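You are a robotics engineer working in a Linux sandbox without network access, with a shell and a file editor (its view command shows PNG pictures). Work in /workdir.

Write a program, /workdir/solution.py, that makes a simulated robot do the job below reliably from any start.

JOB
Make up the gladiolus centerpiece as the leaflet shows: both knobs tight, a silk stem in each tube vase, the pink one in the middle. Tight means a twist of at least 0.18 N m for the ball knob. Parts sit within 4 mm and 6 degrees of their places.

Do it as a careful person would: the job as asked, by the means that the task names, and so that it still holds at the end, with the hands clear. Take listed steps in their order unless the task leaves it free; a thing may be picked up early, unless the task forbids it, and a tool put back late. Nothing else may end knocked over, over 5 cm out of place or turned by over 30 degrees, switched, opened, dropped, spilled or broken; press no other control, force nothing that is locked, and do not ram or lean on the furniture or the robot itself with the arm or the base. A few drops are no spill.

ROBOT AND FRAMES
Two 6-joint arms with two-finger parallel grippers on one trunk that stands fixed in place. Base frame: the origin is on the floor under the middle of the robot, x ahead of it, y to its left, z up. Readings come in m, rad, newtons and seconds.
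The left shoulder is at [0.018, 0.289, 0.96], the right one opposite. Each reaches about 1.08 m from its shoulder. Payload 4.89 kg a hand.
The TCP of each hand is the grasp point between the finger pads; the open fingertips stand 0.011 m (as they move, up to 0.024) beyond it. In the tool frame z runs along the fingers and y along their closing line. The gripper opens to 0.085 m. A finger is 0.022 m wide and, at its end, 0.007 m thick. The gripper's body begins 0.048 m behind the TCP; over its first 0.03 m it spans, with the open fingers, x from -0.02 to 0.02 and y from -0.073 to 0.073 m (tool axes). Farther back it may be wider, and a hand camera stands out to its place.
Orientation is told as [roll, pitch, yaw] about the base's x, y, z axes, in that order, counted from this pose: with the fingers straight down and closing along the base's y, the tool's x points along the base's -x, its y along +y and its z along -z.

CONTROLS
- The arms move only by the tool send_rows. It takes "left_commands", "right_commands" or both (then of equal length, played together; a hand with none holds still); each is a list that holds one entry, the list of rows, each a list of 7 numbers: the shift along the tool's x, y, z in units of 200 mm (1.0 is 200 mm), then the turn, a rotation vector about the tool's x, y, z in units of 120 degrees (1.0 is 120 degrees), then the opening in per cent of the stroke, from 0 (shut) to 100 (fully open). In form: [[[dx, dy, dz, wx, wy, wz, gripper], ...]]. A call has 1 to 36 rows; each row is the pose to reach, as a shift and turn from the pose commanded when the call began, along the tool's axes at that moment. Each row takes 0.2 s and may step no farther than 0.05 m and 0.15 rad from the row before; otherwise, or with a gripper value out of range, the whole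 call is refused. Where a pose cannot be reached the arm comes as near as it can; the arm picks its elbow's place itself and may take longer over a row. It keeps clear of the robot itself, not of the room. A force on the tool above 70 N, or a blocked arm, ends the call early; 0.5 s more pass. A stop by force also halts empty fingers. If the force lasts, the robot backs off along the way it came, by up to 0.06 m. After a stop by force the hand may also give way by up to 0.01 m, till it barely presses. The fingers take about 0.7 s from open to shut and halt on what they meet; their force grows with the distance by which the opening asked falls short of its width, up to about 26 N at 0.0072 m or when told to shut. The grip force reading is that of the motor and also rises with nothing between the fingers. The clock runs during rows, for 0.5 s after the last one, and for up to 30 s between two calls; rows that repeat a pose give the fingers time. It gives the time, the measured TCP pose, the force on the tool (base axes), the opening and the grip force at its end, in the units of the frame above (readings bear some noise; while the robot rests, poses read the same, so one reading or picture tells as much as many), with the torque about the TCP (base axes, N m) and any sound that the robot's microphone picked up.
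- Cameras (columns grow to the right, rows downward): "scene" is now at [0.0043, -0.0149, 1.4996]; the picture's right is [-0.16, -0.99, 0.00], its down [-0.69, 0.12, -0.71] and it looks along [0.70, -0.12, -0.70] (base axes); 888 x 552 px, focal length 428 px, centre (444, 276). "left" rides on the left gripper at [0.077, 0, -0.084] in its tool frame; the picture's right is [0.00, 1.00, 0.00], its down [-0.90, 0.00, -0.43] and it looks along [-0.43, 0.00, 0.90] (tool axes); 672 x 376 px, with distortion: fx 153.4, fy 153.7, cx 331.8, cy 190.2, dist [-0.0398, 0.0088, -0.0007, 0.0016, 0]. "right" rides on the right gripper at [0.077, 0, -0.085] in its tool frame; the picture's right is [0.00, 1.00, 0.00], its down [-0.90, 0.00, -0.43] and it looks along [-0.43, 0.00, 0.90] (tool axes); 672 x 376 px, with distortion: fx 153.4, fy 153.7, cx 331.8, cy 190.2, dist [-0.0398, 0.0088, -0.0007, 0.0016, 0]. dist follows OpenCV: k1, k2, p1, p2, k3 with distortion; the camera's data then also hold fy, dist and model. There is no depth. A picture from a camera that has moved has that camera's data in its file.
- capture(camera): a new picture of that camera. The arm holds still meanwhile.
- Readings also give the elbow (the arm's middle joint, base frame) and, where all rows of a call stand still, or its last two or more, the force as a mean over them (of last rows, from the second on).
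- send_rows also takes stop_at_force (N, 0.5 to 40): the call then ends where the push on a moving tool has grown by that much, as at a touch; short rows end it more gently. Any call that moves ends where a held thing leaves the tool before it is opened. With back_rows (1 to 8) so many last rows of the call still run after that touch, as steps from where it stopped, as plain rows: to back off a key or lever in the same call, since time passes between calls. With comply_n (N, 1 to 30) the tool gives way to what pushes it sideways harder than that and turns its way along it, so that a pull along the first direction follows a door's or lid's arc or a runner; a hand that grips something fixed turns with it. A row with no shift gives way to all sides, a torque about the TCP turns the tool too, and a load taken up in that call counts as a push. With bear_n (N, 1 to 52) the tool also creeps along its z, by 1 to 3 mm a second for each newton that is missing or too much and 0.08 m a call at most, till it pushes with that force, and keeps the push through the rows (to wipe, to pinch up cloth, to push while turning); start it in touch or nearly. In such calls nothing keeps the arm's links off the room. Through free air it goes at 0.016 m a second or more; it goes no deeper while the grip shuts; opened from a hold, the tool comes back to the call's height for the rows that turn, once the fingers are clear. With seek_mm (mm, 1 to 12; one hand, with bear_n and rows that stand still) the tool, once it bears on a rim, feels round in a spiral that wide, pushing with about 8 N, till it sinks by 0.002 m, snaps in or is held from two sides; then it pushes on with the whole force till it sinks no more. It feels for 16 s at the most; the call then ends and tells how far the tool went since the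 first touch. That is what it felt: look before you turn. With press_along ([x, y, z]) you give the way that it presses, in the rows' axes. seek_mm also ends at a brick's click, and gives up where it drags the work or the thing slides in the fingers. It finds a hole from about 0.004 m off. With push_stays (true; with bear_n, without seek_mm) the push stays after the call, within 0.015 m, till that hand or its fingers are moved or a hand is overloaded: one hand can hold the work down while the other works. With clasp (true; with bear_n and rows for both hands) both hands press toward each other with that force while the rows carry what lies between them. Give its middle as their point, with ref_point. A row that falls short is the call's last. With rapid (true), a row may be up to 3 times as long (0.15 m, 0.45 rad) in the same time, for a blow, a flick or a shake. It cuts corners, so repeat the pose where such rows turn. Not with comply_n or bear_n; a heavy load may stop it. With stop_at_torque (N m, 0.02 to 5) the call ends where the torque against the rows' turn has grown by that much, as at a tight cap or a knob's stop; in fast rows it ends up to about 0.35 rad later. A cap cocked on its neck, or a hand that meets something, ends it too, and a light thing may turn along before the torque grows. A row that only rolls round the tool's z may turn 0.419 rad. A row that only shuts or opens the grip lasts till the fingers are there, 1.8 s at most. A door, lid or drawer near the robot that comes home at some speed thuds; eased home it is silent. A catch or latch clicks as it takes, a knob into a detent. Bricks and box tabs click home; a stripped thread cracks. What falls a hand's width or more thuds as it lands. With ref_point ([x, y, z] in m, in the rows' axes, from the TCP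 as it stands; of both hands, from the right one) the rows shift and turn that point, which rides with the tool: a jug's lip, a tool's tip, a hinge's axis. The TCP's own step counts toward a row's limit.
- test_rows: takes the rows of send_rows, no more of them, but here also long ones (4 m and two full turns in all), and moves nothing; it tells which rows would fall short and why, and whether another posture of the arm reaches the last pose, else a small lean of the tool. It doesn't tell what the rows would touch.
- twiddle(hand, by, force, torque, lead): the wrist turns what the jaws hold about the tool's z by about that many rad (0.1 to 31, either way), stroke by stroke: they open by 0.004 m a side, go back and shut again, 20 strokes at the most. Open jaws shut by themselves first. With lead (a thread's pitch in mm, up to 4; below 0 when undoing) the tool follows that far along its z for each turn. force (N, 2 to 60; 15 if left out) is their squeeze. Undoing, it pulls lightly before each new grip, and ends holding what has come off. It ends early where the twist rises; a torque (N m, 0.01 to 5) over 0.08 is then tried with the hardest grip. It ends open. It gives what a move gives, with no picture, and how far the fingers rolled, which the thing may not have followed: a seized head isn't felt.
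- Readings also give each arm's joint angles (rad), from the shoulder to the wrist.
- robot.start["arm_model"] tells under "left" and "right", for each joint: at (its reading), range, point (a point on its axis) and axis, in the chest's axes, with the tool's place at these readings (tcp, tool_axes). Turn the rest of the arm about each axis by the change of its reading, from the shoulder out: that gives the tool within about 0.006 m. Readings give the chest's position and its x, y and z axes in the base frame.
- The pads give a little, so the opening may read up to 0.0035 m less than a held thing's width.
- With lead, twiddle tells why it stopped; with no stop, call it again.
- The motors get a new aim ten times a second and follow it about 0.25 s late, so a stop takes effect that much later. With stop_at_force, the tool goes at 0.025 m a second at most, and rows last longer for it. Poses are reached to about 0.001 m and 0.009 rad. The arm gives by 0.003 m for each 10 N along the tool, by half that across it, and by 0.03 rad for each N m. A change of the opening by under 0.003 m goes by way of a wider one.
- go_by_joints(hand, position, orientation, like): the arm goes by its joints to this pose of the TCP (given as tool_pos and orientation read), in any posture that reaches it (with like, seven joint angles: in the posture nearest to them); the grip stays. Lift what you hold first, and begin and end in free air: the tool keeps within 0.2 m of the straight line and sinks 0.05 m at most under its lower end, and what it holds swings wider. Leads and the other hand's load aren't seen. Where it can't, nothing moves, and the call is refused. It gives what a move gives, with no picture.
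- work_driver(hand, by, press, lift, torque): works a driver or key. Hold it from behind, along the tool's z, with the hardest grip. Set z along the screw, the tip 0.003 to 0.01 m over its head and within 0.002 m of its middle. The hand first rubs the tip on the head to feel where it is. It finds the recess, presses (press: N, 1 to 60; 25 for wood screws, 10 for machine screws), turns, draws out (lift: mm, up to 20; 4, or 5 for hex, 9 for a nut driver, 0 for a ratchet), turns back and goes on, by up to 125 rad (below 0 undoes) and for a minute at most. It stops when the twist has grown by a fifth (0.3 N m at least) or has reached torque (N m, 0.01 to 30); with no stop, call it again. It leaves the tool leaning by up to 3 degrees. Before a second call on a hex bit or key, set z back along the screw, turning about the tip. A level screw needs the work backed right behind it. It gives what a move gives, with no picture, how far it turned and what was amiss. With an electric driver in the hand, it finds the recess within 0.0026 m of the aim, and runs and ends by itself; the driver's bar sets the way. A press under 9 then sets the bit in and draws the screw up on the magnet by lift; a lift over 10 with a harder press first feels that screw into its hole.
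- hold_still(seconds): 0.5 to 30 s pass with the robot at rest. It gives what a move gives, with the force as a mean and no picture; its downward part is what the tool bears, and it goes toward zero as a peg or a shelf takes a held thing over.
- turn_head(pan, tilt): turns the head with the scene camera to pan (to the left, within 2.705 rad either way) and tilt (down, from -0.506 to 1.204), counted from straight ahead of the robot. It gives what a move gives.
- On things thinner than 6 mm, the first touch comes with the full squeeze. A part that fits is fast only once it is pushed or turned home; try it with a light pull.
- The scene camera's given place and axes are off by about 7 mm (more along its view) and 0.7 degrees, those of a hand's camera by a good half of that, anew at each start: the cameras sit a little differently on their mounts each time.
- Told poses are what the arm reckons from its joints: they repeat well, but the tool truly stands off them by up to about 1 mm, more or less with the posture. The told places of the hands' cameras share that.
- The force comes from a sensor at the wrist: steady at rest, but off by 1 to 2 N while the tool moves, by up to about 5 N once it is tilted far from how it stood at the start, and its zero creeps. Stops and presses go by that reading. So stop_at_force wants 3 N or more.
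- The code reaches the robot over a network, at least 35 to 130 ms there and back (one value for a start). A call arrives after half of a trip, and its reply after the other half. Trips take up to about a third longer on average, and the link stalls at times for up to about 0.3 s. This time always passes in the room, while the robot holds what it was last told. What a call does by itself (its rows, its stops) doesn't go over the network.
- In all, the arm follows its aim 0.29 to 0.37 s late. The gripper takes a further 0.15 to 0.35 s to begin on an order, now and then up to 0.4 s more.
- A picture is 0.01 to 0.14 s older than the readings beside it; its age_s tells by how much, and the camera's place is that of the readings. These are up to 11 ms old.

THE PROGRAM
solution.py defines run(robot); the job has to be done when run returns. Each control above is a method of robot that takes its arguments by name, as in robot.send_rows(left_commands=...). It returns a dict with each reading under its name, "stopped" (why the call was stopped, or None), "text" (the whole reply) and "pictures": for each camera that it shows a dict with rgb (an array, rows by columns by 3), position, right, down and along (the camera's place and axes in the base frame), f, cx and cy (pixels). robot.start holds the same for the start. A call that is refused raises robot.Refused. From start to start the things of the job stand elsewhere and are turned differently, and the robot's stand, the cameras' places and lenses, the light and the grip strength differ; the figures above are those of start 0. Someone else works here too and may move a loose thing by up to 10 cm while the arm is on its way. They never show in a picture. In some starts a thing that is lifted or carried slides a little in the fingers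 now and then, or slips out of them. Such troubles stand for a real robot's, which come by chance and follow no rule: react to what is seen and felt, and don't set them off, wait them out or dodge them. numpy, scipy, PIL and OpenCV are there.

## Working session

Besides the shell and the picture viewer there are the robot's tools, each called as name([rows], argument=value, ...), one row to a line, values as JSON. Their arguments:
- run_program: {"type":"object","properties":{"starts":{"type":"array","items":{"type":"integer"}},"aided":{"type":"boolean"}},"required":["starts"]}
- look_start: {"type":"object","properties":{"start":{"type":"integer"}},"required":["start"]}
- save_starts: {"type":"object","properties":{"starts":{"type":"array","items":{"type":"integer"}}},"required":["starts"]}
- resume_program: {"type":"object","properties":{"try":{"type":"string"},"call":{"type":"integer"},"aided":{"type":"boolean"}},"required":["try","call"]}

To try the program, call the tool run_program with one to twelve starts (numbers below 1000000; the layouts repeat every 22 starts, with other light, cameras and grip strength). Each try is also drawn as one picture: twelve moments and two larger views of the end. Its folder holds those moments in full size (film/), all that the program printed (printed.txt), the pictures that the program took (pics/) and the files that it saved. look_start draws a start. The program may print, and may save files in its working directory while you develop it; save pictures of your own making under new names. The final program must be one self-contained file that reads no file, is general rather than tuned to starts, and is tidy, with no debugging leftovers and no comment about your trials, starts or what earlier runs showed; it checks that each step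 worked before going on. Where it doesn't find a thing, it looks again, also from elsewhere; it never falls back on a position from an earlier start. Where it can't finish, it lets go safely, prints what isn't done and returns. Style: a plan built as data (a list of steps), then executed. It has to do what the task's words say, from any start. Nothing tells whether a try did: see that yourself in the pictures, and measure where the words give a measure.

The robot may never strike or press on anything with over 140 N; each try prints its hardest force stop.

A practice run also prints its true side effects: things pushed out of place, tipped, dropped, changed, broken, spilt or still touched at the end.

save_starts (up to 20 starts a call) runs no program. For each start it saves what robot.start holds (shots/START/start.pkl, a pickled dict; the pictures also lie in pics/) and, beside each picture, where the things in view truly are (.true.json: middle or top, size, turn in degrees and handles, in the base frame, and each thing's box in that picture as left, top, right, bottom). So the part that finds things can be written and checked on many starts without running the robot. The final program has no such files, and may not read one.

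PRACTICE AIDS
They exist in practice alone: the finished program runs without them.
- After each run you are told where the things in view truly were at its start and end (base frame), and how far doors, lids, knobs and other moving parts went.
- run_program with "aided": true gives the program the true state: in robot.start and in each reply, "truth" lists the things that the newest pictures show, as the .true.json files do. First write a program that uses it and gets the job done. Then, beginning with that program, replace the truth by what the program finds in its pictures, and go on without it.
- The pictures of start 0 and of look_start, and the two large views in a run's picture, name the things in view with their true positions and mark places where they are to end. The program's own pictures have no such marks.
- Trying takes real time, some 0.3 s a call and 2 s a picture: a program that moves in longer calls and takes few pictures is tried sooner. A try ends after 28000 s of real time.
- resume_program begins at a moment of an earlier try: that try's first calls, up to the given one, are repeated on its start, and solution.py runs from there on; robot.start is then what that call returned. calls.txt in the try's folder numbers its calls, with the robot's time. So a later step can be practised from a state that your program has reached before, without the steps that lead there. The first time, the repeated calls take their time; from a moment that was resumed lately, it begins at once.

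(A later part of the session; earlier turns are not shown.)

```bash
cd /workdir && cat src/f_kinds.py src/g_find.py
```

```text
# ---------------------------------------------------------------- solids

def block(length, width, low, high, x=0.0):
    return pose((x, 0, (low + high) / 2)), (length / 2, width / 2, (high - low) / 2), 0.0


def rod(radius, low, high, x=0.0):
    return pose((x, 0, (low + high) / 2)), (radius, radius, (high - low) / 2), radius


class Solids:
    """Boxes whose upright edges may be rounded, each given as (pose, half sizes, radius)."""

    def __init__(self, pieces):
        self.pieces = list(pieces)
        self.inward = np.array([inverse(frame) for frame, _, _ in self.pieces]).reshape(-1, 4, 4)
        self.half = np.array([half for _, half, _ in self.pieces]).reshape(-1, 3)
        self.radius = np.array([radius for _, _, radius in self.pieces])

    def local(self, points):
        turned = np.asarray(points) @ self.inward[:, :3, :3].reshape(-1, 3).T
        return turned.reshape(np.shape(points)[:-1] + self.half.shape) + self.inward[:, :3, 3]

    def distance(self, points):
        """How far each point is from the nearest solid; about zero or less inside one."""
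        x, y, z = np.moveaxis(abs(self.local(points)) - self.half, -1, 0)
        beside = np.hypot(np.maximum(x + self.radius, 0), np.maximum(y + self.radius, 0)) - self.radius
        return np.hypot(np.maximum(beside, 0), np.maximum(z, 0)).min(-1, initial=1.0)

    def hides(self, eye, points, own=False):
        """Which points lie in or behind a solid; a part's own solid does not hide the points on it."""
        start, ends = self.local(eye), self.local(points)
        sight = np.where(ends == start, 1e-9, ends - start)
        near, far = np.sort([(side * self.half - start) / sight for side in (-1, 1)], 0)
        crossed = np.maximum(near.max(-1), 0) < np.minimum(far.min(-1), 1)
        on_it = (abs(ends) < self.half + 0.0015).all(-1)
        return (crossed & ~(on_it & own)).any(-1)

    @cached_property
    def balls(self):
        """Rows of centre and radius that fill the solids."""
        rows = []
        for frame, half, _ in self.pieces:
            radius = min(half)
            spans = [np.linspace(radius - h, h - radius, 1 + int(np.ceil((h - radius) / max(radius, 0.009)))) for h in half]
            rows += [(*centre, radius) for centre in apply(frame, corners(*spans))]
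        return np.array(rows)


# ---------------------------------------------------------------- what marks a part in a picture

@dataclass(frozen=True)
class Cue:
    """A way in which a spot differs from its surroundings: a mix of log red, green and blue."""
    mix: tuple
    surroundings: float
    level: float


DARK = Cue((-0.33, -0.33, -0.33), 0.07, 0.35)
PALE = Cue((-1, 0, 1), 0.25, 0.12)
WHITE = Cue((-1, 0, 1), 0.7, 0.3)
GOLDEN = Cue((0.5, 0.5, -1), 0.09, 0.35)
GREEN = Cue((-1, 1, 0), 0.11, 0.13)
STALK = Cue((-1, 1.3, -0.3), 0.03, 0.15)
PETAL = Cue((0, -1, 1), 0.25, 0.15)


def board_marks(length, width, top, holes, pale=1.0):
    hollows = [ring(x, top, 0.006, 4)[:, :3] for x in holes]
    face = corners(np.linspace(-0.45, 0.45, 14) * length, (-0.018, 0.018), (top,))
    between = corners(holes[-1] * np.array([-1.33, -0.5, 0.5, 1.33]), (-0.006, 0.006), (top,))
    beside = corners(np.linspace(-0.4, 0.4, 5) * length, np.array([-1, 1]) * (width / 2 + 0.01), (top,))
    return [(DARK, 1.0, np.vstack(hollows)), (DARK, -0.5, face), (DARK, -0.5, between),
            (PALE, 0.5 * pale, face), (PALE, -0.3 * pale, beside)]


def axis_points(*heights):
    return corners((0,), (0,), heights)


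def ball_marks(height):
    return [(GOLDEN, 1.0, ring(0, height, 0.007, 6)[:, :3]), (GOLDEN, -1.0, ring(0, height, 0.024, 12)[:, :3])]


POST_MARKS = [(GOLDEN, 0.6, corners(POSTS, (0,), (0.05, 0.085)))]
BASE_MARKS = board_marks(BOARD_LENGTH, BASE_WIDTH, BASE_TOP, HOLES) + POST_MARKS
RAIL_MARKS = board_marks(BOARD_LENGTH, RAIL_WIDTH, RAIL_THICKNESS, HOLES)
STAND_MARKS = board_marks(BOARD_LENGTH, RAIL_WIDTH, RAIL_TOP, HOLES) + POST_MARKS
HOLDER_MARKS = board_marks(HOLDER_LENGTH, HOLDER_WIDTH, HOLDER_TOP, HOLDER_HOLES, pale=0)
KNOB_MARKS = ball_marks(KNOB_CENTRE)
TUBE_MARKS = [(GREEN, 1.0, np.vstack([ring(0, z, 0.005, 3)[:, :3] for z in (0.005, 0.04, 0.07, 0.1, 0.14)])),
              (GREEN, -0.2, axis_points(-0.03, 0.18))]
LYING_TUBE_MARKS = [(GREEN, 1.0, corners((0,), (-0.006, 0.006), np.linspace(0.005, 0.14, 7))),
                    (GREEN, -0.3, axis_points(-0.02, 0.165))]
STEM_MARKS = [(STALK, 1.0, axis_points(*np.linspace(0.005, 0.15, 12))), (STALK, -0.3, axis_points(-0.012, -0.02)),
              (PETAL, 0.5, corners((0,), (-0.012, 0.012), np.linspace(0.175, 0.27, 5)))]
LEAFLET_MARKS = [(WHITE, 1.0, sheet_points(np.linspace(-0.47, 0.47, 9), np.array([[0.03], [0.3]]))),
                 (WHITE, -0.5, sheet_points(np.linspace(-0.47, 0.47, 9), 0) - 0.015 * X),
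                 (WHITE, -0.5, sheet_points(np.array([-0.54, 0.54]), 0.03))]


# ---------------------------------------------------------------- kinds of things

@dataclass(eq=False)
class Rest:
    """A way to rest on the bench, told from a level frame at `height` above it.

    The part may have any of the `poses` in that frame and shows `marks` there. `freedom` is how far it may be off from a
    first guess; `play` is what more it may be off by, which takes several pictures to tell.
    """
    height: float
    poses: np.ndarray
    marks: list
    yaws: np.ndarray
    freedom: dict
    play: dict

    def at(self, x, y, yaw=0.0):
        return flat(x, y, yaw, TABLE + self.height)

    def under(self, frame):
        """The level frame that goes with this pose of the part."""
        x, y, z = (frame @ inverse(self.poses[0]))[:3, 3]
        return flat(x, y, bearing(frame[:3, 1]) - np.pi / 2, z)


def standing(marks, yaws=(0,), height=0.0, play=()):
    freedom = {0: 0.02, 1: 0.02} | ({2: 0.0003, 5: 0.2} if len(yaws) > 1 else {})
    return Rest(height, pose()[None], marks, np.radians(yaws), freedom, dict(play))


def sloping(middle, tilt):
    """The pose that puts the point `middle` up a part's axis at the origin, with the axis rising by tilt along x."""
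    return pose(axes=turn(Y * (np.pi / 2 - tilt))) @ pose(-middle * Z)


def lying(marks, yaws, middle, height, tilt=0.0, play=()):
    frame = sloping(middle, tilt)
    rest = standing([(cue, weight, apply(frame, points)) for cue, weight, points in marks], yaws, height, play)
    return replace(rest, poses=frame[None])


def tumbled(ground):
    """A knob that has fallen over rests on its ball, with its foot on the ground or in the air."""
    poses = [spun(yaw) @ sloping(KNOB_CENTRE, tilt) for tilt in (0.2, -0.5, -1.1) for yaw in np.radians(range(0, 360, 30))]
    rest = standing(ball_marks(0), FULL_TURN[::2], ground + KNOB_RADIUS)
    return replace(rest, poses=np.array(poses), freedom=rest.freedom | {4: 0.2, 5: 0.5})


@dataclass(eq=False)
class Kind:
    """Its rests are the usual ones, the likeliest first; its perches are where it may come to lie on other things."""
    name: str
    outline: object
    body: Solids
    rests: list
    perches: list = ()
    enough: float = 0.35
    sure: float = 0.55


HALF_TURN, FULL_TURN, PROPPED = range(0, 180, 3), range(0, 360, 3), {2: 0.012, 4: 0.12}
BASE_BODY = [block(BOARD_LENGTH, BASE_WIDTH, 0, BASE_TOP)] + [rod(COLLAR_RADIUS, BASE_TOP, STUD_TOP, x) for x in POSTS]
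SHEET = pose(sheet_points(0, 0.5)[0] + 0.01 * X, turn(Y * np.arctan2(SHEET_LEAN, SHEET_TOP)))

BASE = Kind('base', base_outline, Solids(BASE_BODY), [standing(BASE_MARKS, HALF_TURN)])
STAND = Kind('stand', stand_outline, Solids(BASE_BODY + [block(BOARD_LENGTH, RAIL_WIDTH, COLLAR_TOP, RAIL_TOP)]),
             [standing(STAND_MARKS, HALF_TURN)], enough=0.27)
HOLDER = Kind('tube holder', holder_outline, Solids([block(HOLDER_LENGTH, HOLDER_WIDTH, 0, HOLDER_TOP)]),
              [standing(HOLDER_MARKS, HALF_TURN)], enough=0.45)
RAIL = Kind('rail', rail_outline, Solids([block(BOARD_LENGTH, RAIL_WIDTH, 0, RAIL_THICKNESS)]),
            [standing(RAIL_MARKS, HALF_TURN)],
            [standing(RAIL_MARKS, HALF_TURN, height, PROPPED | {3: 0.3}) for height in (0.012, BASE_TOP)])
KNOB = Kind('knob', knob_outline, Solids([rod(KNOB_RADIUS, 0, KNOB_CENTRE + KNOB_RADIUS)]),
            [standing(KNOB_MARKS), tumbled(0)], [standing(KNOB_MARKS, height=BASE_TOP), tumbled(BASE_TOP)],
            enough=0.3, sure=0.5)
TUBE = Kind('tube vase', tube_outline, Solids([rod(TUBE_RADIUS, 0, TUBE_LENGTH)]),
            [standing(TUBE_MARKS), lying(LYING_TUBE_MARKS, FULL_TURN[::2], TUBE_LENGTH / 2, TUBE_RADIUS)],
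            [lying(LYING_TUBE_MARKS, FULL_TURN[::2], TUBE_LENGTH / 2, height, tilt, PROPPED)
             for height, tilt in ((0.038, 0), (0.028, 0.22), (0.045, 0.5), (0.06, 0.9), (0.072, 1.25))], enough=0.3)
STEM = Kind('stem', stem_outline, Solids([rod(STEM_RADIUS, 0, STEM_LENGTH), rod(BLOOM_RADIUS, STALK_LENGTH, 0.295)]),
            [lying(STEM_MARKS, FULL_TURN, STALK_LENGTH, STEM_REST),
             lying(STEM_MARKS, FULL_TURN, STALK_LENGTH, 0.026, 0.14, {2: 0.004, 4: 0.03})],
            [lying(STEM_MARKS, FULL_TURN, STALK_LENGTH, height, tilt, PROPPED)
             for height in np.arange(0.03, 0.16, 0.025) for tilt in np.arange(-0.6, 0.9, 0.2)
             if min(height - 0.158 * np.sin(tilt), height + 0.2 * np.sin(tilt)) > -0.01])
LEAFLET = Kind('leaflet', leaflet_outline,
               Solids([(SHEET, (0.012, SHEET_WIDTH / 2, 0.15), 0.0), block(0.17, SHEET_WIDTH, 0, 0.03, 0.1)]),
               [standing(LEAFLET_MARKS, range(-15, 16, 3))], enough=0.27)


# ---------------------------------------------------------------- searching pictures

CELL = 0.003


def level_grid(low, high):
    xs, ys = (np.arange(a, b, CELL) for a, b in zip(low, high))
    return np.stack(np.broadcast_arrays(xs[:, None], ys, TABLE), -1)


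class Search:
    """Maps of a stretch of the bench, drawn from some pictures, in which parts are looked for by their marks."""
    UNSEEN = 0.3

    def __init__(self, views, low, high):
        self.views, self.low, self.high = views, np.array(low[:2]), np.array(high[:2])
        self.grid = level_grid(self.low - 0.25, self.high + 0.25)
        self.maps, self.found = {}, {}

    def contrast(self, view, cue, height):
        """The cue's strength in a level plane as one picture shows it, and how sharply it does so."""
        points = self.grid + height * Z
        pixels = view.project(points)
        shown = view.shows(pixels)
        values = 100 * np.log(view.sample(pixels) + 8) @ cue.mix
        values = np.where(shown, values - np.median(values[shown]) if shown.any() else 0, 0)
        window = int(cue.surroundings / CELL) | 1
        around = cv2.medianBlur(np.clip(values + 128.5, 0, 255).astype(np.uint8), window) - 128.0
        sharpness = view.focal[0] / (norm(points - view.eye) + 0.15)
        return np.clip((values - around) / (100 * cue.level), 0, 1), shown * sharpness

    def strength(self, cue, height):
        key = cue, round(height / 0.004)
        if key not in self.maps:
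            values, weights = np.moveaxis([self.contrast(view, cue, height) for view in self.views], 1, 0)
            self.maps[key] = (((values * weights).sum(0) + self.UNSEEN) / (weights.sum(0) + 1)).astype(np.float32)
        return self.maps[key]

    def scores(self, rest, frame, shape=(1, 1)):
        """How well a part's marks show about this level frame, and at so many cells from there along x and y."""
        total = np.zeros(shape, np.float32)
        last = np.subtract(self.grid.shape[:2], shape)
        for cue, weight, points in rest.marks:
            points = apply(frame, points) - self.grid[0, 0]
            cells = np.clip(np.round(points[:, :2] / CELL).astype(int), 0, last)
            for (i, j), height in zip(cells, points[:, 2]):
                total += np.float32(weight / len(points)) * self.strength(cue, height)[i:i + shape[0], j:j + shape[1]]
        return total / sum(max(weight, 0) for _, weight, _ in rest.marks)

    def candidates(self, rest, count=30):
        """The likeliest level frames of a part that rests in this way, the best first."""
        if rest not in self.found:
            shape = tuple(((self.high - self.low) / CELL).astype(int) + 1)
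            frames = [rest.at(*self.low, yaw) for yaw in rest.yaws]
            scores = np.array([self.scores(rest, frame, shape) for frame in frames])
            best = scores.max(0)
            peaks = np.argwhere(best == ndimage.maximum_filter(best, 9))
            peaks = peaks[np.argsort(-best[tuple(peaks.T)])[:count]]
            self.found[rest] = [shifted(frames[scores[:, i, j].argmax()], (i * CELL, j * CELL, 0)) for i, j in peaks]
        return self.found[rest]
```

```bash
cd /workdir && cat src/h_bench.py src/z_dev.py
```

```text
# ---------------------------------------------------------------- what is known of the bench

WORK_AREA = (0.58, -0.75), (1.16, 0.56)
BETWEEN_ARMS = (0.58, -0.55), (1.16, 0.55)
BACK_OF_BENCH = (0.92, -0.9), (1.25, 0.8)


@dataclass(eq=False)
class Thing:
    """Its pose is kept relative to its carrier, which is a hand, the stand, or none when it rests on the bench."""
    kind: Kind
    local: np.ndarray
    rest: Rest
    carrier: object = None
    pink: bool = False

    @property
    def frame(self):
        return self.local if self.carrier is None else self.carrier.frame @ self.local

    @property
    def middle(self):
        return apply(self.frame, self.kind.body.balls[:, :3].mean(0))

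    @property
    def pieces(self):
        return [(self.frame @ frame, half, radius) for frame, half, radius in self.kind.body.pieces]

    def has_left(self, frame):
        """Tells whether the thing is more than a finger's thickness away from that pose."""
        box = np.vstack([apply(piece, corners(*np.outer(half, (-1, 1)))) for piece, half, _ in self.kind.body.pieces])
        return norm(apply(self.frame, box) - apply(frame, box)).max() > 0.007

    def put(self, frame, carrier=None):
        self.local = tidy(frame if carrier is None else inverse(carrier.frame) @ frame)
        self.carrier = carrier

    def cover(self, view, margin):
        for frame, half, _ in self.pieces:
            view.hide(apply(frame, corners(*np.outer(half, (-1, 1)))), margin)


def probes(*radii):
    """Level offsets to try: none, and then rings of these radii."""
    rings = [radius * heading(np.arange(6 * k) * np.pi / (3 * k)) for k, radius in enumerate(radii, 1)]
    return np.vstack([np.zeros(3), *rings])


def sway(offset, pivot):
    """The move that offsets a load's foot: a plain shift, or a lean about a pivot at the rail's height."""
    if pivot is None:
        return pose(offset)
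    return pose(pivot) @ pose(axes=turn(np.cross(offset, Z) / (RAIL_MIDDLE - BASE_TOP))) @ pose(-pivot)


def colour(views, points):
    """The log of the mean colour at these points, and how many of them show."""
    colours = np.vstack([view.sample(pixels)[view.shows(pixels)] for view in views for pixels in [view.project(points)]])
    return np.log(colours.sum(0) / max(len(colours), 1) + 4), len(colours)


def is_pink(stem, views):
    red, green, _ = colour(views, apply(stem, corners((-0.01, 0.01), (-0.01, 0.01), np.linspace(0.175, 0.27, 12))))[0]
    return red - green > 0.25


def openness(tube, views):
    """Evidence that the top end of a tube at this pose is the open one: seen from outside, that is paler than the wall."""
    evidence = 0.0
    for view in views:
        sight = apply(inverse(tube), view.eye) - TUBE_LENGTH * Z
        across = 0.022 * heading(bearing(sight) + np.pi / 2)
        wall = axis_points(*np.linspace(0.07, 0.1, 8))
        spots = ring(0, TUBE_LENGTH, 0.005, 8)[:, :3], wall, np.vstack([wall[::2] + across, wall[::2] - across])
        (end, wall, beside), shown = zip(*(colour([view], apply(tube, points)) for points in spots))
        tint = wall - beside
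        if min(shown) > 6 and 0.3 < unit(sight)[2] < 0.93 and tint @ GREEN.mix > 0.1:
            area = unit(sight)[2] * (view.focal[0] / norm(sight)) ** 2
            evidence += area * np.clip(0.75 - ((end - beside) @ GREEN.mix) / (tint @ GREEN.mix), -0.3, 0.3)
    return evidence


def righted(kind, frame, views):
    """A fallen tube's outline is the same either way round, so its ends are told apart by their look."""
    if kind is not TUBE or frame[2, 2] > 0.99:
        return frame
    reversed_ = frame @ pose(TUBE_LENGTH * Z, turn(X * np.pi))
    return reversed_ if openness(reversed_, views) > openness(frame, views) else frame


def stalk_contrast(stem, view, solids):
    """How much darker than its sides the darkest line through a vase is, or None if too little of the vase shows."""
    shares = np.linspace(0.1, 1, 24)[:, None]
    axis = apply(stem, shares * 0.15 * Z)
    shown = view.shows(view.project(axis)) & ~solids.hides(view.eye, axis)
    if shown.sum() < 12:
        return None
    across, leans = heading(bearing(view.eye - axis[0]) + np.pi / 2), np.linspace(-0.009, 0.009, 13)
    lines = np.array([axis + (low + (high - low) * shares) * across for low in leans for high in leans])[:, shown]
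    left, middle, right = (np.log(view.sample(view.project(lines + s * across))[..., 2] + 8) for s in (-0.0062, 0, 0.0062))
    return np.median(np.minimum(left, right) - middle, 1).max()


class Bench:
    def __init__(self):
        self.things = []
        self.bare = None

    def loose(self, *kinds):
        return [thing for thing in self.things if thing.kind in kinds and thing.carrier is None]

    def count(self, kind):
        return sum(thing.kind is kind for thing in self.things)

    def solids(self, *left_out):
        """The solids of all things but these and what is in a hand."""
        return Solids(p for t in self.things if t not in left_out and not isinstance(t.carrier, Arm) for p in t.pieces)

    def solids_around(self, thing):
        """The solids that stay where they are when this thing moves."""
        return self.solids(thing, *(other for other in self.things if other.carrier is thing))

    def fit(self, thing, views, frame=None, freedom=None, pivot=None):
        """A fit that starts from the thing's known pose or the given one; it is yet to be adjusted."""
        frame = thing.frame if frame is None else frame
        pivot = thing.rest.under(frame) if pivot is None else pivot
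        return Fit(thing.kind, frame, views, freedom or thing.rest.freedom, self.solids(thing), pivot)

    def is_possible(self, thing, frame):
        """Tells whether the thing would be clear of the others at this pose, and not in mid-air."""
        balls = thing.kind.body.balls
        centres, radii = apply(frame, balls[:, :3]), balls[:, 3]
        gaps = self.solids_around(thing).distance(centres)
        is_low = centres[:, 2].max() < TABLE + 0.1 if thing.kind is STEM else (centres[:, 2] - radii).min() < TABLE + 0.008
        return (is_low or (gaps - radii).min() < 0.008) and np.mean(gaps < 0.5 * radii) < 0.25

    def seated(self, rest, frame):
        """A tube that stands within the holder stands on its floor."""
        in_holder = any(Solids(holder.pieces).distance(frame[:3, 3]) < 1e-4 for holder in self.loose(HOLDER))
        return shifted(frame, HOLDER_FLOOR * Z) if rest is TUBE.rests[0] and in_holder else frame

    def best_place(self, thing, search, rests, to_beat):
        """Where the search shows the thing best, other things' places left aside: (likeness, pose, rest)."""
        best = 0.0, None, None
        for rest in rests:
            freedom = rest.freedom | (rest.play if len(search.views) > 2 else {})
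            spots = (spot for spot in search.candidates(rest) if search.scores(rest, spot) + 0.1 > to_beat)
            guesses = ([frame for frame in spot @ rest.poses if self.is_possible(thing, frame)] for spot in spots)
            for frames in itertools.islice(filter(None, guesses), 4):
                fit = clearest(adjust([self.fit(thing, search.views, self.seated(rest, frame), freedom, rest.under(frame))])
                               for frame in frames)
                likeness = fit.agreement * search.scores(rest, rest.under(fit.frame)).item()
                if likeness > to_beat and self.is_possible(thing, fit.frame):
                    best, to_beat = (likeness, righted(thing.kind, fit.frame, search.views), rest), 1.1 * likeness
            if best[0] > 2 * thing.kind.enough:
                break
        return best

    def locate(self, thing, search, enough=None):
        """Updates the thing's pose if the search shows it anywhere. Tells whether it does."""
        kind, enough = thing.kind, enough or thing.kind.enough
        best = self.best_place(thing, search, kind.rests, enough)
        if best[0] < 0.5:
            perches = [rest for rest in kind.perches if len(search.views) > 2 or rest is thing.rest]
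            best = max(best, self.best_place(thing, search, perches, max(enough, 1.25 * best[0])), key=lambda found: found[0])
        _, frame, rest = best
        if frame is None:
            return False
        is_reversed = kind in (BASE, STAND) and frame[:3, 0] @ thing.frame[:3, 0] < 0
        thing.put(frame @ spun(np.pi * is_reversed))
        thing.rest = rest
        return True

    def discover(self, kind, count, search, enough=None):
        """Adds things of this kind till so many are known or no more show."""
        while self.count(kind) < count:
            thing = Thing(kind, pose(), kind.rests[0])
            if not self.locate(thing, search, enough):
                return
            thing.pink = kind is STEM and is_pink(thing.frame, search.views)
            self.things.append(thing)

    def confirm(self, thing, views, just_seen=False):
        """Refines the thing's pose, unless the newest of the pictures shows that it is no longer there.

        The pose of a thing that was just seen well is not changed for a picture that shows little of it.
        """
        newest = refit(self.fit(thing, views[-1:]))
        share = newest.looked_for / len(thing.kind.outline(np.ones(3)))
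        if (just_seen or len(views) > 1) and share < 0.3:
            return share < 0.1 or newest.agreement > 0.3
        if newest.agreement < thing.kind.sure:
            return False
        thing.put(righted(thing.kind, adjust([self.fit(thing, views, newest.frame)], (3, 2, 1.5)).frame, views))
        return True

    def shows_seated(self, part, views, may_stand_high=False):
        """Tells whether the pictures show the part at its seat on the stand, or None if they show too little of the seat.

        A part that may stand high gets the pose seen if it does. A tube can then also lean in the rail's hole.
        """
        if part.kind is STEM:
            opaque = self.solids(*(thing for thing in self.things if thing.kind in (STEM, TUBE)))
            contrasts = [c for view in views if (c := stalk_contrast(part.frame, view, opaque)) is not None]
            return bool(np.median(contrasts) > 0.22) if contrasts else None
        frames = [shifted(part.frame, rise * Z) for rise in ((0, 0.006, 0.014) if may_stand_high else (0,))]
        play, hole = {0: 0.002, 1: 0.002, 2: 0.002}, pose(apply(part.carrier.frame, (*part.local[:2, 3], RAIL_MIDDLE)))
        if may_stand_high and part.kind is TUBE and len(views) > 1:
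            frames += [sway(offset, hole[:3, 3]) @ frames[-1] for offset in probes(0.006)[1:]]
            play |= {3: 0.02, 4: 0.02}
        fits = [refit(self.fit(part, views, frame, play, hole)) for frame in frames]
        fit = max(fits, key=lambda fit: fit.agreement + 0.1 * (fit is fits[0]))
        if fit.looked_for < 10:
            return None
        if may_stand_high and (fit.frame - part.frame)[2, 3] > 0.0035:
            part.put(fit.frame, part.carrier)
        return bool(fit.agreement > (0.4 if len(views) > 1 else 0.33))

    def map_bare_top(self, view):
        """Notes how far each spot is from the bench's edge and from whatever else lies there besides the parts."""
        pixels = view.project(level_grid(*WORK_AREA))
        colours = cv2.GaussianBlur(np.log(view.sample(pixels) + 8), (0, 0), 1)
        smooth = np.hypot(*np.gradient(colours, axis=(0, 1))).max(-1) < 0.05
        in_picture = view.shows(pixels)
        for thing in self.loose(BASE, STAND, RAIL, HOLDER, KNOB, TUBE):
            thing.cover(view, 4)
        patches, _ = ndimage.label(in_picture & (smooth | ~view.shows(pixels)))
        view.free[:] = 1
        top = ndimage.binary_closing(patches == np.bincount(patches[patches > 0]).argmax(), np.ones((5, 5)))
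        self.bare = CELL * ndimage.distance_transform_edt(top)

    def room(self, thing, frames):
        """How far the thing would be from all others, and from the edge, at each of these poses on the bench."""
        balls = thing.kind.body.balls
        centres = carried(frames, balls[:, :3])
        cells = np.moveaxis((centres[..., :2] - WORK_AREA[0]) / CELL, -1, 0)
        bare = ndimage.map_coordinates(self.bare, cells, order=1) + 0.005
        return (np.minimum(self.solids_around(thing).distance(centres), bare) - balls[:, 3]).min(-1)




# ================= development hooks
import pickle, time as _time
def _t(job=None): return '%6.1f'%_L[0].readings['time']
_L=[None]
def _p(f): return '(%.4f %.4f %.4f %s)'%(*f[:3,3],'y%.1f'%np.degrees(yaw_of(f)) if f[2,2]>.95 else 'b%.0f t%.2f'%(np.degrees(bearing(f[:3,2])),f[2,2]))
def _wrap(cls,name,after=None,before=None):
    old=getattr(cls,name)
    def new(self,*a,**k):
        if before: before(self,*a,**k)
        r=old(self,*a,**k)
        if after: after(self,r,*a,**k)
        return r
    setattr(cls,name,new)
_n=[0]; _pics=[0]; _S=[]; _J=[None]
def _ri(t):
    R=[*t.kind.rests,*t.kind.perches]; return R.index(t.rest) if t.rest in R else 0
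def _call(s,r,control,**k):
    _L[0]=s; _n[0]+=1
    if control=='capture':
        _pics[0]+=1; j=_J[0]
        _S.append(dict(cam=k['camera'],call=_n[0],camera={a.side:a.camera for a in j.arms},pic={a:b for a,b in r['pictures'][k['camera']].items() if a!='rgb'},read={a:b for a,b in s.readings.items() if a not in('pictures','arm_model','text','truth')},
            mounts=[m.copy() for m in (j.arms[0].mount,j.arms[1].mount,j.head_mount)],things=[(t.kind.name,t.frame,getattr(t.carrier,'side',None) or (t.carrier and 'stand'),t.pink,_ri(t)) for t in j.bench.things]))
        pickle.dump(dict(S=_S,bare=j.bench.bare.astype(np.float16) if j.bench.bare is not None else None),open('states.pkl','wb'))
    for ln in r['text'].split('\n'):
        if 'sound' in ln.lower() or 'heard' in ln: print(_t(),'  SOUND',ln[:150])
    if control=='twiddle': print(_t(),'  twiddle',r.get('fingers rolled'),r['stopped'],r[k['hand']+'_tool_pos'],r[k['hand']+'_force'])
    elif r['stopped'] and ('as much as was asked' not in r['stopped'] or k.get('stop_at_force')==15) or 'out of reach' in r['text']: print(_t(),'  !! call',_n[0],(r['stopped'] or r['text'])[:110],r.get('left_tool_pos'),r.get('right_tool_pos'))
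_wrap(Link,'call',_call)
_adj=adjust; _last=[]
def adjust(fits,*a,**k):
    r=_adj(fits,*a,**k)
    if len(fits)>1: print('   joint',[(f.kind.name,round(float(f.agreement),2)) for f in fits])
    return r
_rf=refit
def refit(*a,**k):
    r=_rf(*a,**k); _last.append(r); return r
_sc=stalk_contrast
def stalk_contrast(*a):
    r=_sc(*a); print('    stalk',r and round(float(r),2)); return r
def _b(s,thing,*a,**k): _last.clear(); s._was=thing.frame
_wrap(Bench,'confirm',lambda s,r,t,v,**k:print(_t(),'  confirm p%d'%_pics[0],t.kind.name,r,'a%.2f n%d'%(_last[0].agreement,_last[0].looked_for),'d%.1f'%(1000*displacement(s._was,t.frame)),_p(t.frame)),_b)
_wrap(Bench,'best_place',lambda s,r,t,S,R,tb:R and print('   best',t.kind.name,'%.2f'%r[0],(_p(r[1]),[*t.kind.rests,*t.kind.perches].index(r[2])) if r[1] is not None else None,'PINK'*int(t.kind is STEM and r[1] is not None and is_pink(r[1],S.views))))
def _s0(s,arm,**k): arm._h=arm.hold
def _s1(s,r,arm,**k):
    d=inverse(arm.first_hold)@arm.load.local
    print(_t(),'  in hand p%d'%_pics[0],'a%.2f n%d'%(_last[-1].agreement,_last[-1].looked_for),np.round(d[:3,3]*1000,1),np.round(turn_vector(d)*1000),'JUMP'*(arm._h is not arm.hold))
_wrap(Job,'sight',_s1,_s0)
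_wrap(Bench,'shows_seated',lambda s,r,p,v,**k:print(_t(),'  in place p%d'%_pics[0],p.kind.name,r,*['a%.2f n%d %s'%(f.agreement,f.looked_for,np.round((f.frame-s._was)[:3,3]*1000)) for f in _last]),_b)
_rfo=Job.reach_for
def _reach(s,choose):
    def ch():
        c=choose()
        if c.arm is not None: print(_t(),' take',c.thing.kind.name,c.arm.side,'c%.1f p%.2f x%.3f r%.2f'%(c.cost,np.arctan2(c.grip[0,2],-c.grip[2,2]),c.grip[0,3],c.grip[2,1]),_p(c.thing.frame),'->',c.place and _p(c.place.frame),'cpu %.0f'%_time.process_time())
        return c
    return _rfo(s,ch)
Job.reach_for=_reach
_wrap(Arm,'grip',lambda arm,r,o:o==0 and print(_t(),'  gripped w%.4f'%arm.width,arm.read('grip_force'),arm.force,'call',_n[0]))
_wrap(Job,'lower',lambda s,r,arm,h,f:print(_t(),'  lower to %.3f:'%h,r,'%.4f'%s.height(arm.load),arm.force))
_wrap(Job,'calibrate_head',lambda s,r,*a:print('   mounts',*[np.round(m*1000,1) for m in (s.arms[0].mount,s.arms[1].mount,s.head_mount)]))
_co=carry_out
def carry_out(job,title,*a):
    _L[0]=job.link; _J[0]=job; print(_t(),'STEP',title,'call',_n[0],'cpu %.0f'%_time.process_time())
    return _co(job,title,*a)
_mv=Arm.move
def _move(s,*w,**k):
    tw=len(w)==1 and abs(displacement(s.aim,w[0])-.13*.04)<1e-6
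    r=_mv(s,*w,**k)
    if tw: print(' %.2f/%.0f'%(s.read('wrist_torque')[2],s.force[2]),end='')
    return r
Arm.move=_move

import builtins as _bi
_log=open('log.txt','w')
_pr=_bi.print
def print(*a,**k):
    _pr(*a,**k,file=_log,flush=True)
    t=' '.join(map(str,a))
    if not t.startswith(' ') and not t[:1].isdigit() and not t.startswith('-'): _pr(*a,**k)

_run=run
def run(robot):
    import traceback
    try: _run(robot)
    except Exception: print('CRASH',traceback.format_exc()[-900:]); raise
    finally: print('end t%.0f cpu %.0f calls %d pics %d'%(_L[0].readings['time'],_time.process_time(),_n[0],_pics[0]))
```

```bash
cd /workdir && cat src/i_plan.py; cat dev.py
```

```text
# ---------------------------------------------------------------- ways to hold the parts

@dataclass
class Handling:
    """How a kind of part is held. Grips are tool poses in its frame, each with a cost; each may be spun about its z."""
    grips: np.ndarray
    costs: np.ndarray
    spins: np.ndarray
    opening: float
    width: float

    def grasps(self, frame):
        return frame @ self.spins @ self.grips[:, None]

    def only(self, *numbers):
        return replace(self, grips=self.grips[list(numbers)], costs=self.costs[list(numbers)])


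def reaching(point, axes, depth, width):
    """The tool pose in which the fingertips reach so far past the point."""
    return pose(point + (depth - fingertip(width)) * axes[:, 2], axes)


def round_handling(height, grips, opening, width):
    """Grips as (pitch, depth) on the point at this height on the part's axis."""
    poses = [reaching(height * Z, tool_axes(0, pitch), depth, width) for pitch, depth in grips]
    spins = [spun(angle) for angle in np.radians(range(0, 360, 15))]
    return Handling(np.array(poses), 0.05 * np.arange(len(poses)), np.array(spins), opening, width)


def board_handling(bottom, offsets):
    """Grips across a board that bring the lowest corner of the fingertips nearly down to this height."""
    grips, costs = [], []
    for x, pitch, roll in itertools.product(offsets, np.arange(-0.3, 0.91, 0.15), (0, 0.05, -0.05, 0.1, -0.1)):
        tips = (x + 0.008 * np.sin(pitch), 0, bottom + 0.002 + 0.011 * abs(np.sin(pitch)) + 0.033 * abs(roll))
        grips.append(reaching(tips, tool_axes(0, pitch, roll), 0, RAIL_WIDTH))
        costs.append(20 * abs(x) + 20 * abs(roll) + abs(pitch))
    return Handling(np.array(grips), np.array(costs), np.array([spun(0), spun(np.pi)]), 0.06, RAIL_WIDTH)


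def fallen_handling(kind, frame):
    """Grips from above on a knob or a tube that lies at this pose; the fingertips nearly touch what it lies on."""
    usual = HANDLING[kind]
    heights = (KNOB_CENTRE,) if kind is KNOB else TUBE_LENGTH - np.array([0.015, 0.04, 0.07])
    skews = (0, 0.45, -0.45) if kind is KNOB and frame[2, 2] > -0.2 else (0,)
    grips, costs = [], []
    for height, skew, yaw, pitch in itertools.product(heights, skews, (0, np.pi), np.arange(-0.75, 0.91, 0.15)):
        depth = (usual.width / 2 - 0.0014 - 0.011 * abs(np.sin(pitch))) / np.cos(pitch)
        axes = tool_axes(bearing(frame[:3, 2]) + yaw + skew, pitch)
        grips.append(inverse(frame) @ reaching(apply(frame, height * Z), axes, depth, usual.width))
        costs.append(abs(skew) + (0.011 - depth) / 0.005)
    return replace(usual, grips=np.array(grips), costs=np.array(costs), spins=pose()[None])


LIFT = 0.04
GRIP_PLAY = {0: 0.003, 1: 0.0007, 2: 0.003, 3: 0.008, 4: 0.03, 5: 0.008}
HANDLING = {
    RAIL: board_handling(0, (0, 0.035, -0.035, 0.07, -0.07)),
    STAND: board_handling(COLLAR_TOP - 0.004, (0, 0.035, -0.035)),
    KNOB: round_handling(KNOB_CENTRE, [(0, 0.017), (0, 0.013), (0.3, 0.015), (0.6, 0.013), (0.9, 0.013)], 0.042, 0.025),
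    TUBE: round_handling(TUBE_LENGTH - 0.012, [(pitch, 0.018) for pitch in (0, 0.2, 0.4, 0.6, 0.8, 1.0)], 0.044, 0.0243),
    STEM: round_handling(0.135, [(pitch, 0.016) for pitch in (1.27, 1.42, 1.57)], 0.03, 0.0074),
}
SEATING = HANDLING | {KNOB: HANDLING[KNOB].only(0), TUBE: HANDLING[TUBE].only(0, 1, 2, 3, 4)}
TURNING = HANDLING[KNOB].only(1)
# How a part is put down on the bench: ready to be taken to its seat, or as a stage in standing it up.
READY = {RAIL: RAIL.rests[0], KNOB: KNOB.rests[0], TUBE: TUBE.rests[0], STEM: STEM.rests[1]}
FALLEN = {KNOB: KNOB.rests[1], TUBE: TUBE.rests[1]}


# ---------------------------------------------------------------- choosing grasps and paths

def dread(margin, scale):
    """A cost that rises as a margin runs out."""
    return np.where(margin > 0, np.exp(-np.maximum(margin, 0) / scale), np.inf)


def brink(frames):
    """How much a part held at these poses would risk falling off the front of the bench."""
    return np.clip((BENCH_FRONT + 0.14 - frames[..., 0, 3]) / 0.1, 0, 3)


def backed(frame, distance):
    """The tool pose drawn back along the fingers."""
    return frame @ pose(-distance * Z)


def within_reach(arm, frame):
    """The pose, drawn toward the shoulder as far as it has to be."""
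    inward = unit((arm.root - frame[:3, 3]) * (1, 1, 0))
    frames = np.array([shifted(frame, distance * inward) for distance in np.arange(0, 0.3, 0.005)])
    return frames[np.argmax(arm.posture(frames)[0] > 0.004)]


def margins(arm, frames, balls, solids):
    """For tool poses: the arm's slack, the gap to the solids, and the height of the lowest point over the bench."""
    slack, _, links = arm.posture(frames)
    centres = np.concatenate([carried(frames, balls[:, :3]), links], -2)
    radii = np.r_[balls[:, 3], np.full(links.shape[-2], LINK_RADIUS)]
    gap = np.zeros(slack.shape)
    gap[slack > 0] = (solids.distance(centres[slack > 0]) - radii).min(-1)
    return slack, gap, (centres[..., 2] - radii).min(-1) - TABLE


def obliqueness(grasps):
    """The cost of slanting fingers, and of a slanting closing line."""
    return 1.5 * (1 + grasps[..., 2, 2]) + 12 * abs(grasps[..., 2, 1])


def awkwardness(arm, grasps, rise, opening, solids):
    """The cost of working at each grasp, with the way in along the fingers and the way straight up."""
    frames = np.array([backed(grasps, distance) for distance in (0, 0.03, 0.06)]
                      + [pose(share * rise * Z) @ grasps for share in (0.5, 1)])
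    slack, gap, height = (values.min(0) for values in margins(arm, frames, hand_balls(opening), solids))
    _, roll, links = arm.posture(grasps)
    wrist_height = links[..., 2].min(-1) - LINK_RADIUS - TABLE
    return (2 * dread(slack, 0.012) + 4 * dread(gap, 0.008) + dread(height + 0.001, 0.0001)
            + 2 * dread(wrist_height, 0.04) + 0.06 * roll ** 2)


def askew(grasps, frame):
    """The cost of looking at the stand end-on from these tool poses, when frame's x runs along it."""
    return 0.6 * (1 - abs(grasps[..., :3, 1] @ frame[:3, 0]))


@dataclass
class Place:
    """Where a part is to go: its pose there, how it rests if that is on the bench, how far above it starts, and what takes it."""
    frame: np.ndarray
    rest: Rest = None
    rise: float = 0.05
    into: Thing = None


@dataclass
class Carry:
    """A way to take a thing to a place: the arm, and the grip with the spin in which it is picked up."""
    cost: float
    thing: Thing
    arm: Arm = None
    grip: np.ndarray = None
    spin: np.ndarray = None
    place: Place = None

    @property
    def grasp(self):
        return self.thing.frame @ self.spin @ self.grip


def cheapest(ways):
    return min(ways, key=lambda way: way.cost)


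def is_fallen(kind, frame):
    return kind in FALLEN and frame[2, 2] < 0.95


def spot_at(rest, x, y):
    return Place(rest.at(x, y) @ rest.poses[0], rest)


class Planner:
    def __init__(self, arms, bench):
        self.arms, self.bench = arms, bench

    def direct(self, thing, frame, place):
        """The best way for one arm to take the thing from this pose to the place."""
        kind, here, there = thing.kind, self.bench.solids(thing), self.bench.solids(thing, place.into)
        if place.rest is None:
            handling = SEATING[kind]
        else:
            handling = fallen_handling(kind, frame) if is_fallen(kind, frame) else HANDLING[kind]
        picks, ways = handling.grasps(frame), [Carry(np.inf, thing)]
        for arm in self.arms:
            costs = handling.costs[:, None] + obliqueness(picks) + awkwardness(arm, picks, LIFT, handling.opening, here)
            usable = np.isfinite(costs.min(1))
            if usable.any():
                puts = place.frame @ HANDLING[kind].spins @ handling.grips[usable, None]
                costs[usable] += awkwardness(arm, puts, place.rise, handling.opening, there).min(1, keepdims=True)
                grip, spin = np.unravel_index(costs.argmin(), costs.shape)
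                ways.append(Carry(costs.min(), thing, arm, handling.grips[grip], handling.spins[spin], place))
        return cheapest(ways)

    def regrip(self, part, handling):
        """The best way to take hold of a part that is on the stand."""
        grasps, solids = handling.grasps(part.frame), self.bench.solids(part)
        costs = handling.costs[:, None] + obliqueness(grasps) + askew(grasps, part.carrier.frame)
        costs = costs + [awkwardness(arm, grasps, 0.02, handling.opening, solids) for arm in self.arms]
        arm, grip, spin = np.unravel_index(costs.argmin(), costs.shape)
        return Carry(costs.min(), part, self.arms[arm], handling.grips[grip], handling.spins[spin])

    def free_spots(self, thing, rest, count=16):
        """Roomy places on the bench between the arms, none of them close to another."""
        xs, ys = np.arange(0.6, 0.95, 0.015), np.arange(-0.5, 0.3, 0.015)
        frames = np.array([rest.at(x, y, yaw) for x in xs for y in ys for yaw in rest.yaws[::5]]) @ rest.poses[0]
        room = self.bench.room(thing, frames)
        farthest = np.max([norm((frames[:, :3, 3] - arm.root)[:, :2]) for arm in self.arms], 0)
        costs = 4 * dread(room, 0.02) + np.exp((farthest - 0.92) / 0.1) + 0.5 * brink(frames) * (thing.kind in FALLEN)
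        spots = []
        for number in np.argsort(costs):
            frame = frames[number]
            if len(spots) < count and room[number] > 0.012 and all(displacement(frame, s.frame) > 0.04 for s in spots):
                spots.append(Place(frame, rest))
        return spots

    def onward(self, thing, spot, place):
        """The cost of getting the thing from a spot on the bench to the place, standing it up on the way if it lies."""
        if spot.rest is READY[thing.kind]:
            return self.direct(thing, spot.frame, place).cost
        upright = spot_at(READY[thing.kind], *spot.rest.under(spot.frame)[:2, 3])
        return self.direct(thing, spot.frame, upright).cost + 2 + self.onward(thing, upright, place)

    def carry(self, thing, place):
        """The way to the place, or else to a spot from where the thing can be taken there."""
        best, kind = self.direct(thing, thing.frame, place), thing.kind
        for rest, bearable in [(READY[kind], 6)] + [(FALLEN.get(kind), 14)] * int(is_fallen(kind, thing.frame)):
            for spot in self.free_spots(thing, rest) if best.cost > bearable else ():
                first = self.direct(thing, thing.frame, spot)
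                first.cost += 2 + 4 * dread(self.bench.room(thing, spot.frame), 0.01)
                first.cost += (brink(spot.frame) + 2 * norm((spot.frame - thing.frame)[:3, 3])) * (kind in FALLEN)
                if first.cost < best.cost:
                    first.cost += self.onward(thing, spot, place)
                    best = cheapest([best, first])
        return best

    def aim_at(self, arm, place):
        """The cost of bringing the arm's load to the place, and the spin there that suits the arm best."""
        handling, solids = HANDLING[arm.load.kind], self.bench.solids(place.into)
        grasps = place.frame @ handling.spins @ inverse(arm.load.local)
        costs = awkwardness(arm, grasps, place.rise, handling.opening, solids)
        costs += askew(grasps, place.frame) if place.rest is None else obliqueness(grasps)
        return costs.min(), handling.spins[costs.argmin()]

    def upright_cost(self, arm, stands, solids):
        """The cost of turning knobs on both posts of the stand at each of these poses."""
        tops = carried(stands, corners(POSTS, (0,), (RAIL_TOP + KNOB_CENTRE + 0.01,)))
        frames = np.tile(pose(axes=TOOL_DOWN), tops.shape[:-1] + (1, 1))
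        frames[..., :3, 3] = tops + 0.04 * Z
        return (2 * dread(arm.posture(frames)[0], 0.012) + 4 * dread(solids.distance(tops - 0.015 * Z) - 0.037, 0.008)).max(-1)

    def is_handy(self, stand):
        return min(self.upright_cost(arm, stand.frame, self.bench.solids_around(stand)) for arm in self.arms) < 1.2

    def slide(self, stand):
        """The way to slide the stand to where an upright hand reaches both posts."""
        solids, handling = self.bench.solids_around(stand), HANDLING[STAND]
        moves = corners(np.arange(-0.2, 0.03, 0.01), np.arange(-0.1, 0.11, 0.02), np.linspace(-0.8, 0.8, 11))
        goals = np.array([shifted(stand.frame, (x, y, 0)) @ spun(yaw) for x, y, yaw in moves])
        costs = np.min([self.upright_cost(arm, goals, solids) for arm in self.arms], 0)
        costs += 0.4 * norm(moves / (0.05, 0.05, 0.5)) ** 1.5 + 3 * dread(self.bench.room(stand, goals) - 0.002, 0.012)
        least_room = min(0.008, 0.7 * self.bench.room(stand, stand.frame))
        for goal in goals[np.argsort(costs)][:np.isfinite(costs).sum()]:
            if self.bench.room(stand, blend(stand.frame, goal, 10)).min() < least_room:
                continue
            grasps = np.array([handling.grasps(frame) for frame in (stand.frame, goal)])
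            rated = handling.costs[:, None] + [awkwardness(arm, grasps, LIFT, handling.opening, solids).sum(0) for arm in self.arms]
            arm, grip, spin = np.unravel_index(rated.argmin(), rated.shape)
            if np.isfinite(rated.min()):
                return Carry(rated.min(), stand, self.arms[arm], handling.grips[grip], handling.spins[spin], Place(goal))
        raise Failed('there is no room to bring the stand within reach')

    def lookout(self, arm, view, hover, thing):
        """A pose near hover from which the hand's camera looks down on much of the thing, past the fingers and their load."""
        shifts = [distance * heading(angle) + up * Z for distance in (0, 0.05, 0.1, 0.15, 0.2)
                  for angle in np.arange(8) * np.pi / 4 for up in (-0.12, -0.06, 0, 0.04)]
        slant = np.arctan2(norm(hover[:2, 2]), -hover[2, 2])
        tilts = [hover @ pose(axes=turn(Y * angle)) for angle in np.arange(0, slant + 0.01, 0.4)]
        frames = np.array([shifted(tilted, shift) for tilted in tilts for shift in shifts])
        slack, gap, height = margins(arm, frames, arm.balls, self.bench.solids())
        costs = dread(slack, 0.005) + dread(gap, 0.012) + dread(height, 0.02) + 1.5 * norm((frames - hover)[:, :3, 3])
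        costs += 0.5 * np.maximum(brink(frames) - brink(hover), 0)
        points, others = apply(thing.frame, thing.kind.outline(Z)[::4, :3]), self.bench.solids(thing)
        for number in np.flatnonzero(costs < 1):
            as_now = view.tool @ inverse(frames[number])
            eye = apply(inverse(as_now), view.eye)
            shown = view.shows(view.project(apply(as_now, points))) & ~others.hides(eye, points)
            costs[number] -= 1.5 * np.mean(shown * np.minimum(1, 0.22 * (eye - points)[:, 2] / norm(eye - points) ** 2))
        return frames[costs.argmin()]

    def is_clear(self, arm, frame):
        return min(margins(arm, frame[None], arm.balls, self.bench.solids())) > 0

    def route(self, arm, goal):
        """Waypoints to the goal: out and up from where the hand is, across, and in."""
        solids, balls, is_laden = self.bench.solids(), arm.balls, arm.load is not None

        def cost(*waypoints):
            frames = trace(waypoints, 0.02, 0.1)
            slack, gap, height = margins(arm, frames, balls, solids)
            perils = 0.5 * dread(gap, 0.012) + 0.3 * dread(height, 0.015) + 0.05 * dread(slack, 0.005)
            return (0.02 + 0.03 * (height < TUBE_LENGTH + 0.03) + 0.03 * brink(frames) * is_laden + perils).sum()

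        def ways_out(frame):
            inward = unit((arm.root - frame[:3, 3]) * (1, 1, 0))
            backs = (0, 0.07, 0.14, 0.24) + (-0.07,) * is_laden
            shifts = [up * Z + back * inward for up in (0, 0.05, 0.1, 0.15, 0.22) for back in backs]
            ends = [shifted(frame, shift) for shift in shifts] + [backed(frame, 0.1), backed(frame, 0.2)]
            return [(cost(frame, end), end) for end in ends]

        def across(first, last):
            if abs(arm.posture(first)[1] - arm.posture(last)[1]) < 2.5:
                return [[]]
            halfway = blend(first, last, 2)[0]
            return [[], [halfway @ spun(np.pi)], [pose(halfway[:3, 3], spun(np.pi)[:3, :3] @ halfway[:3, :3])]]

        options = [(a + b + norm((last - first)[:3, 3]), a + b, first, last)
                   for (a, first), (b, last) in itertools.product(ways_out(arm.aim), ways_out(goal))]
        best, waypoints = np.inf, None
        for at_least, ends, first, last in sorted(options, key=lambda option: option[0]):
            if at_least >= best:
                break
            for between in across(first, last):
                if (total := ends + cost(first, *between, last)) < best:
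                    best, waypoints = total, [first, *between, last, goal]
        if waypoints is None:
            raise Failed(f'the {arm.side} hand has no clear way')
        return waypoints


import glob,pickle,json
for f in sorted(glob.glob('/workdir/src/[a-y]_*.py')): exec(compile(open(f).read(),f,'exec'))
def toolpose(pic):
    v=View(pic,np.zeros(6)); return v
def draw(view,fits=(),k=3,crop=None):
    im=cv2.resize(np.clip(view.rgb*(0.6+0.4*view.free[...,None]),0,255).astype(np.uint8)[:,:,::-1],None,fx=k,fy=k,interpolation=cv2.INTER_CUBIC)
    for f in fits:
        for m in f.matches:
            if m.view is view:
                e=m.misses(f.frame)
                for p,q,d in zip(m.pixels,view.project(apply(f.frame,m.points)),e):
                    cv2.circle(im,tuple(np.round((q+.5)*k-.5).astype(int)),1,(255,0,0),-1)
                    cv2.circle(im,tuple(np.round((p+.5)*k-.5).astype(int)),1,(0,255,0) if abs(d)<.8 else (0,0,255),-1)
    if crop is not None: im=im[crop[1]*k:crop[3]*k,crop[0]*k:crop[2]*k]
    return im
def loadpic(path,mount=None,width=None,side='right'):
    d=json.load(open(path.replace('.png','.json'))); d['rgb']=cv2.imread(path)[:,:,::-1].copy()
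    v=View(d,np.zeros(6) if mount is None else mount)
    if width is not None:
        cam=pose((0.077,0,-0.085),np.array([[0,1,0],[-.9026,0,-.4305],[-.4305,0,.9026]]).T)
        v.tool=v.told@inverse(cam)
        for hull in hand_hulls(width): v.hide(apply(v.tool,hull),4)
    return v
MOUNT1=np.array([0.00007,0.00136,0.0006,-0.00375,-0.0037,0.0051])
def survey(s):
    d=pickle.load(open(glob.glob(f'/workdir/runs/02[45]_start{s}/survey.pkl')[0],'rb'))
    V=[]; T=[]
    for e in d['D']:
        v=View(e['pic'],np.zeros(6)); V.append(v)
        if e['cam']!='scene':
            cam=pose((0.077,0,-0.085),np.array([[0,1,0],[-.9026,0,-.4305],[-.4305,0,.9026]]).T)
            v.tool=v.told@inverse(cam)
            for hull in hand_hulls(e['width']): v.hide(apply(v.tool,hull),4)
        for t in (e['truth']['things'] if isinstance(e['truth'],dict) else e['truth']):
            if 'size' in t and not any(o['name']==t['name'] and o['centre']==t['centre'] for o in T): T.append(t)
    return V,T,d['start']
def picpath(run,n):
    fs=sorted(glob.glob(glob.glob(f'/workdir/runs/{run}*')[0]+'/pics/*.png'))[3:]
    return fs[n-1]
def sheet(run,ns,out='/workdir/v/sheet.png',k=1,cols=2):
    ims=[]
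    for n in ns:
        im=cv2.imread(picpath(run,n)); im=cv2.resize(im,(int(672*k),int(376*k)),interpolation=cv2.INTER_CUBIC)
        cv2.putText(im,'p%d'%n,(5,20),0,.6,(0,255,255),2); ims.append(im)
    while len(ims)%cols: ims.append(0*ims[0])
    cv2.imwrite(out,np.vstack([np.hstack(ims[i:i+cols]) for i in range(0,len(ims),cols)]))
ALLK={k.name:k for k in list(globals().values()) if isinstance(k,Kind)}
class States:
    def __init__(s,run):
        s.run=run; s.dir=glob.glob(f'/workdir/runs/{run}*')[0]; d=pickle.load(open(s.dir+'/states.pkl','rb')); s.S=d['S']; s.bare=d['bare']
        s.files=sorted(glob.glob(s.dir+'/pics/*.png'))[3:]
        s.mounts=dict(zip(('right','left','scene'),[m.copy() for m in s.S[-1]['mounts']]))
    def view(s,n):
        e=s.S[n-1]; pic=dict(e['pic']); pic['rgb']=cv2.imread(s.files[n-1])[:,:,::-1].copy(); v=View(pic,s.mounts[e['cam']]); v.cam=e['cam']; v.n=n
        if e['cam']!='scene':
            r=e['read']; side=e['cam']
            v.tool=pose(r[side+'_tool_pos'],Rotation.from_euler('xyz',r[side+'_orientation']).as_matrix()@TOOL_DOWN); v.width=r[side+'_grip_width']
            if e.get('camera'): v.tool=pose(v.tool[:3,3],v.told[:3,:3]@e['camera'][side][:3,:3].T); v.told=v.tool@e['camera'][side]
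            for hull in hand_hulls(v.width): v.hide(apply(v.tool,hull),4)
        return v
    def bench(s,n):
        B=Bench(); B.bare=None if s.bare is None else s.bare.astype(float)
        for name,f,c,pink,r in s.S[n-1]['things']:
            t=Thing(ALLK[name],f,[*ALLK[name].rests,*ALLK[name].perches][r],None,pink); t.where=c; B.things.append(t)
        return B
```

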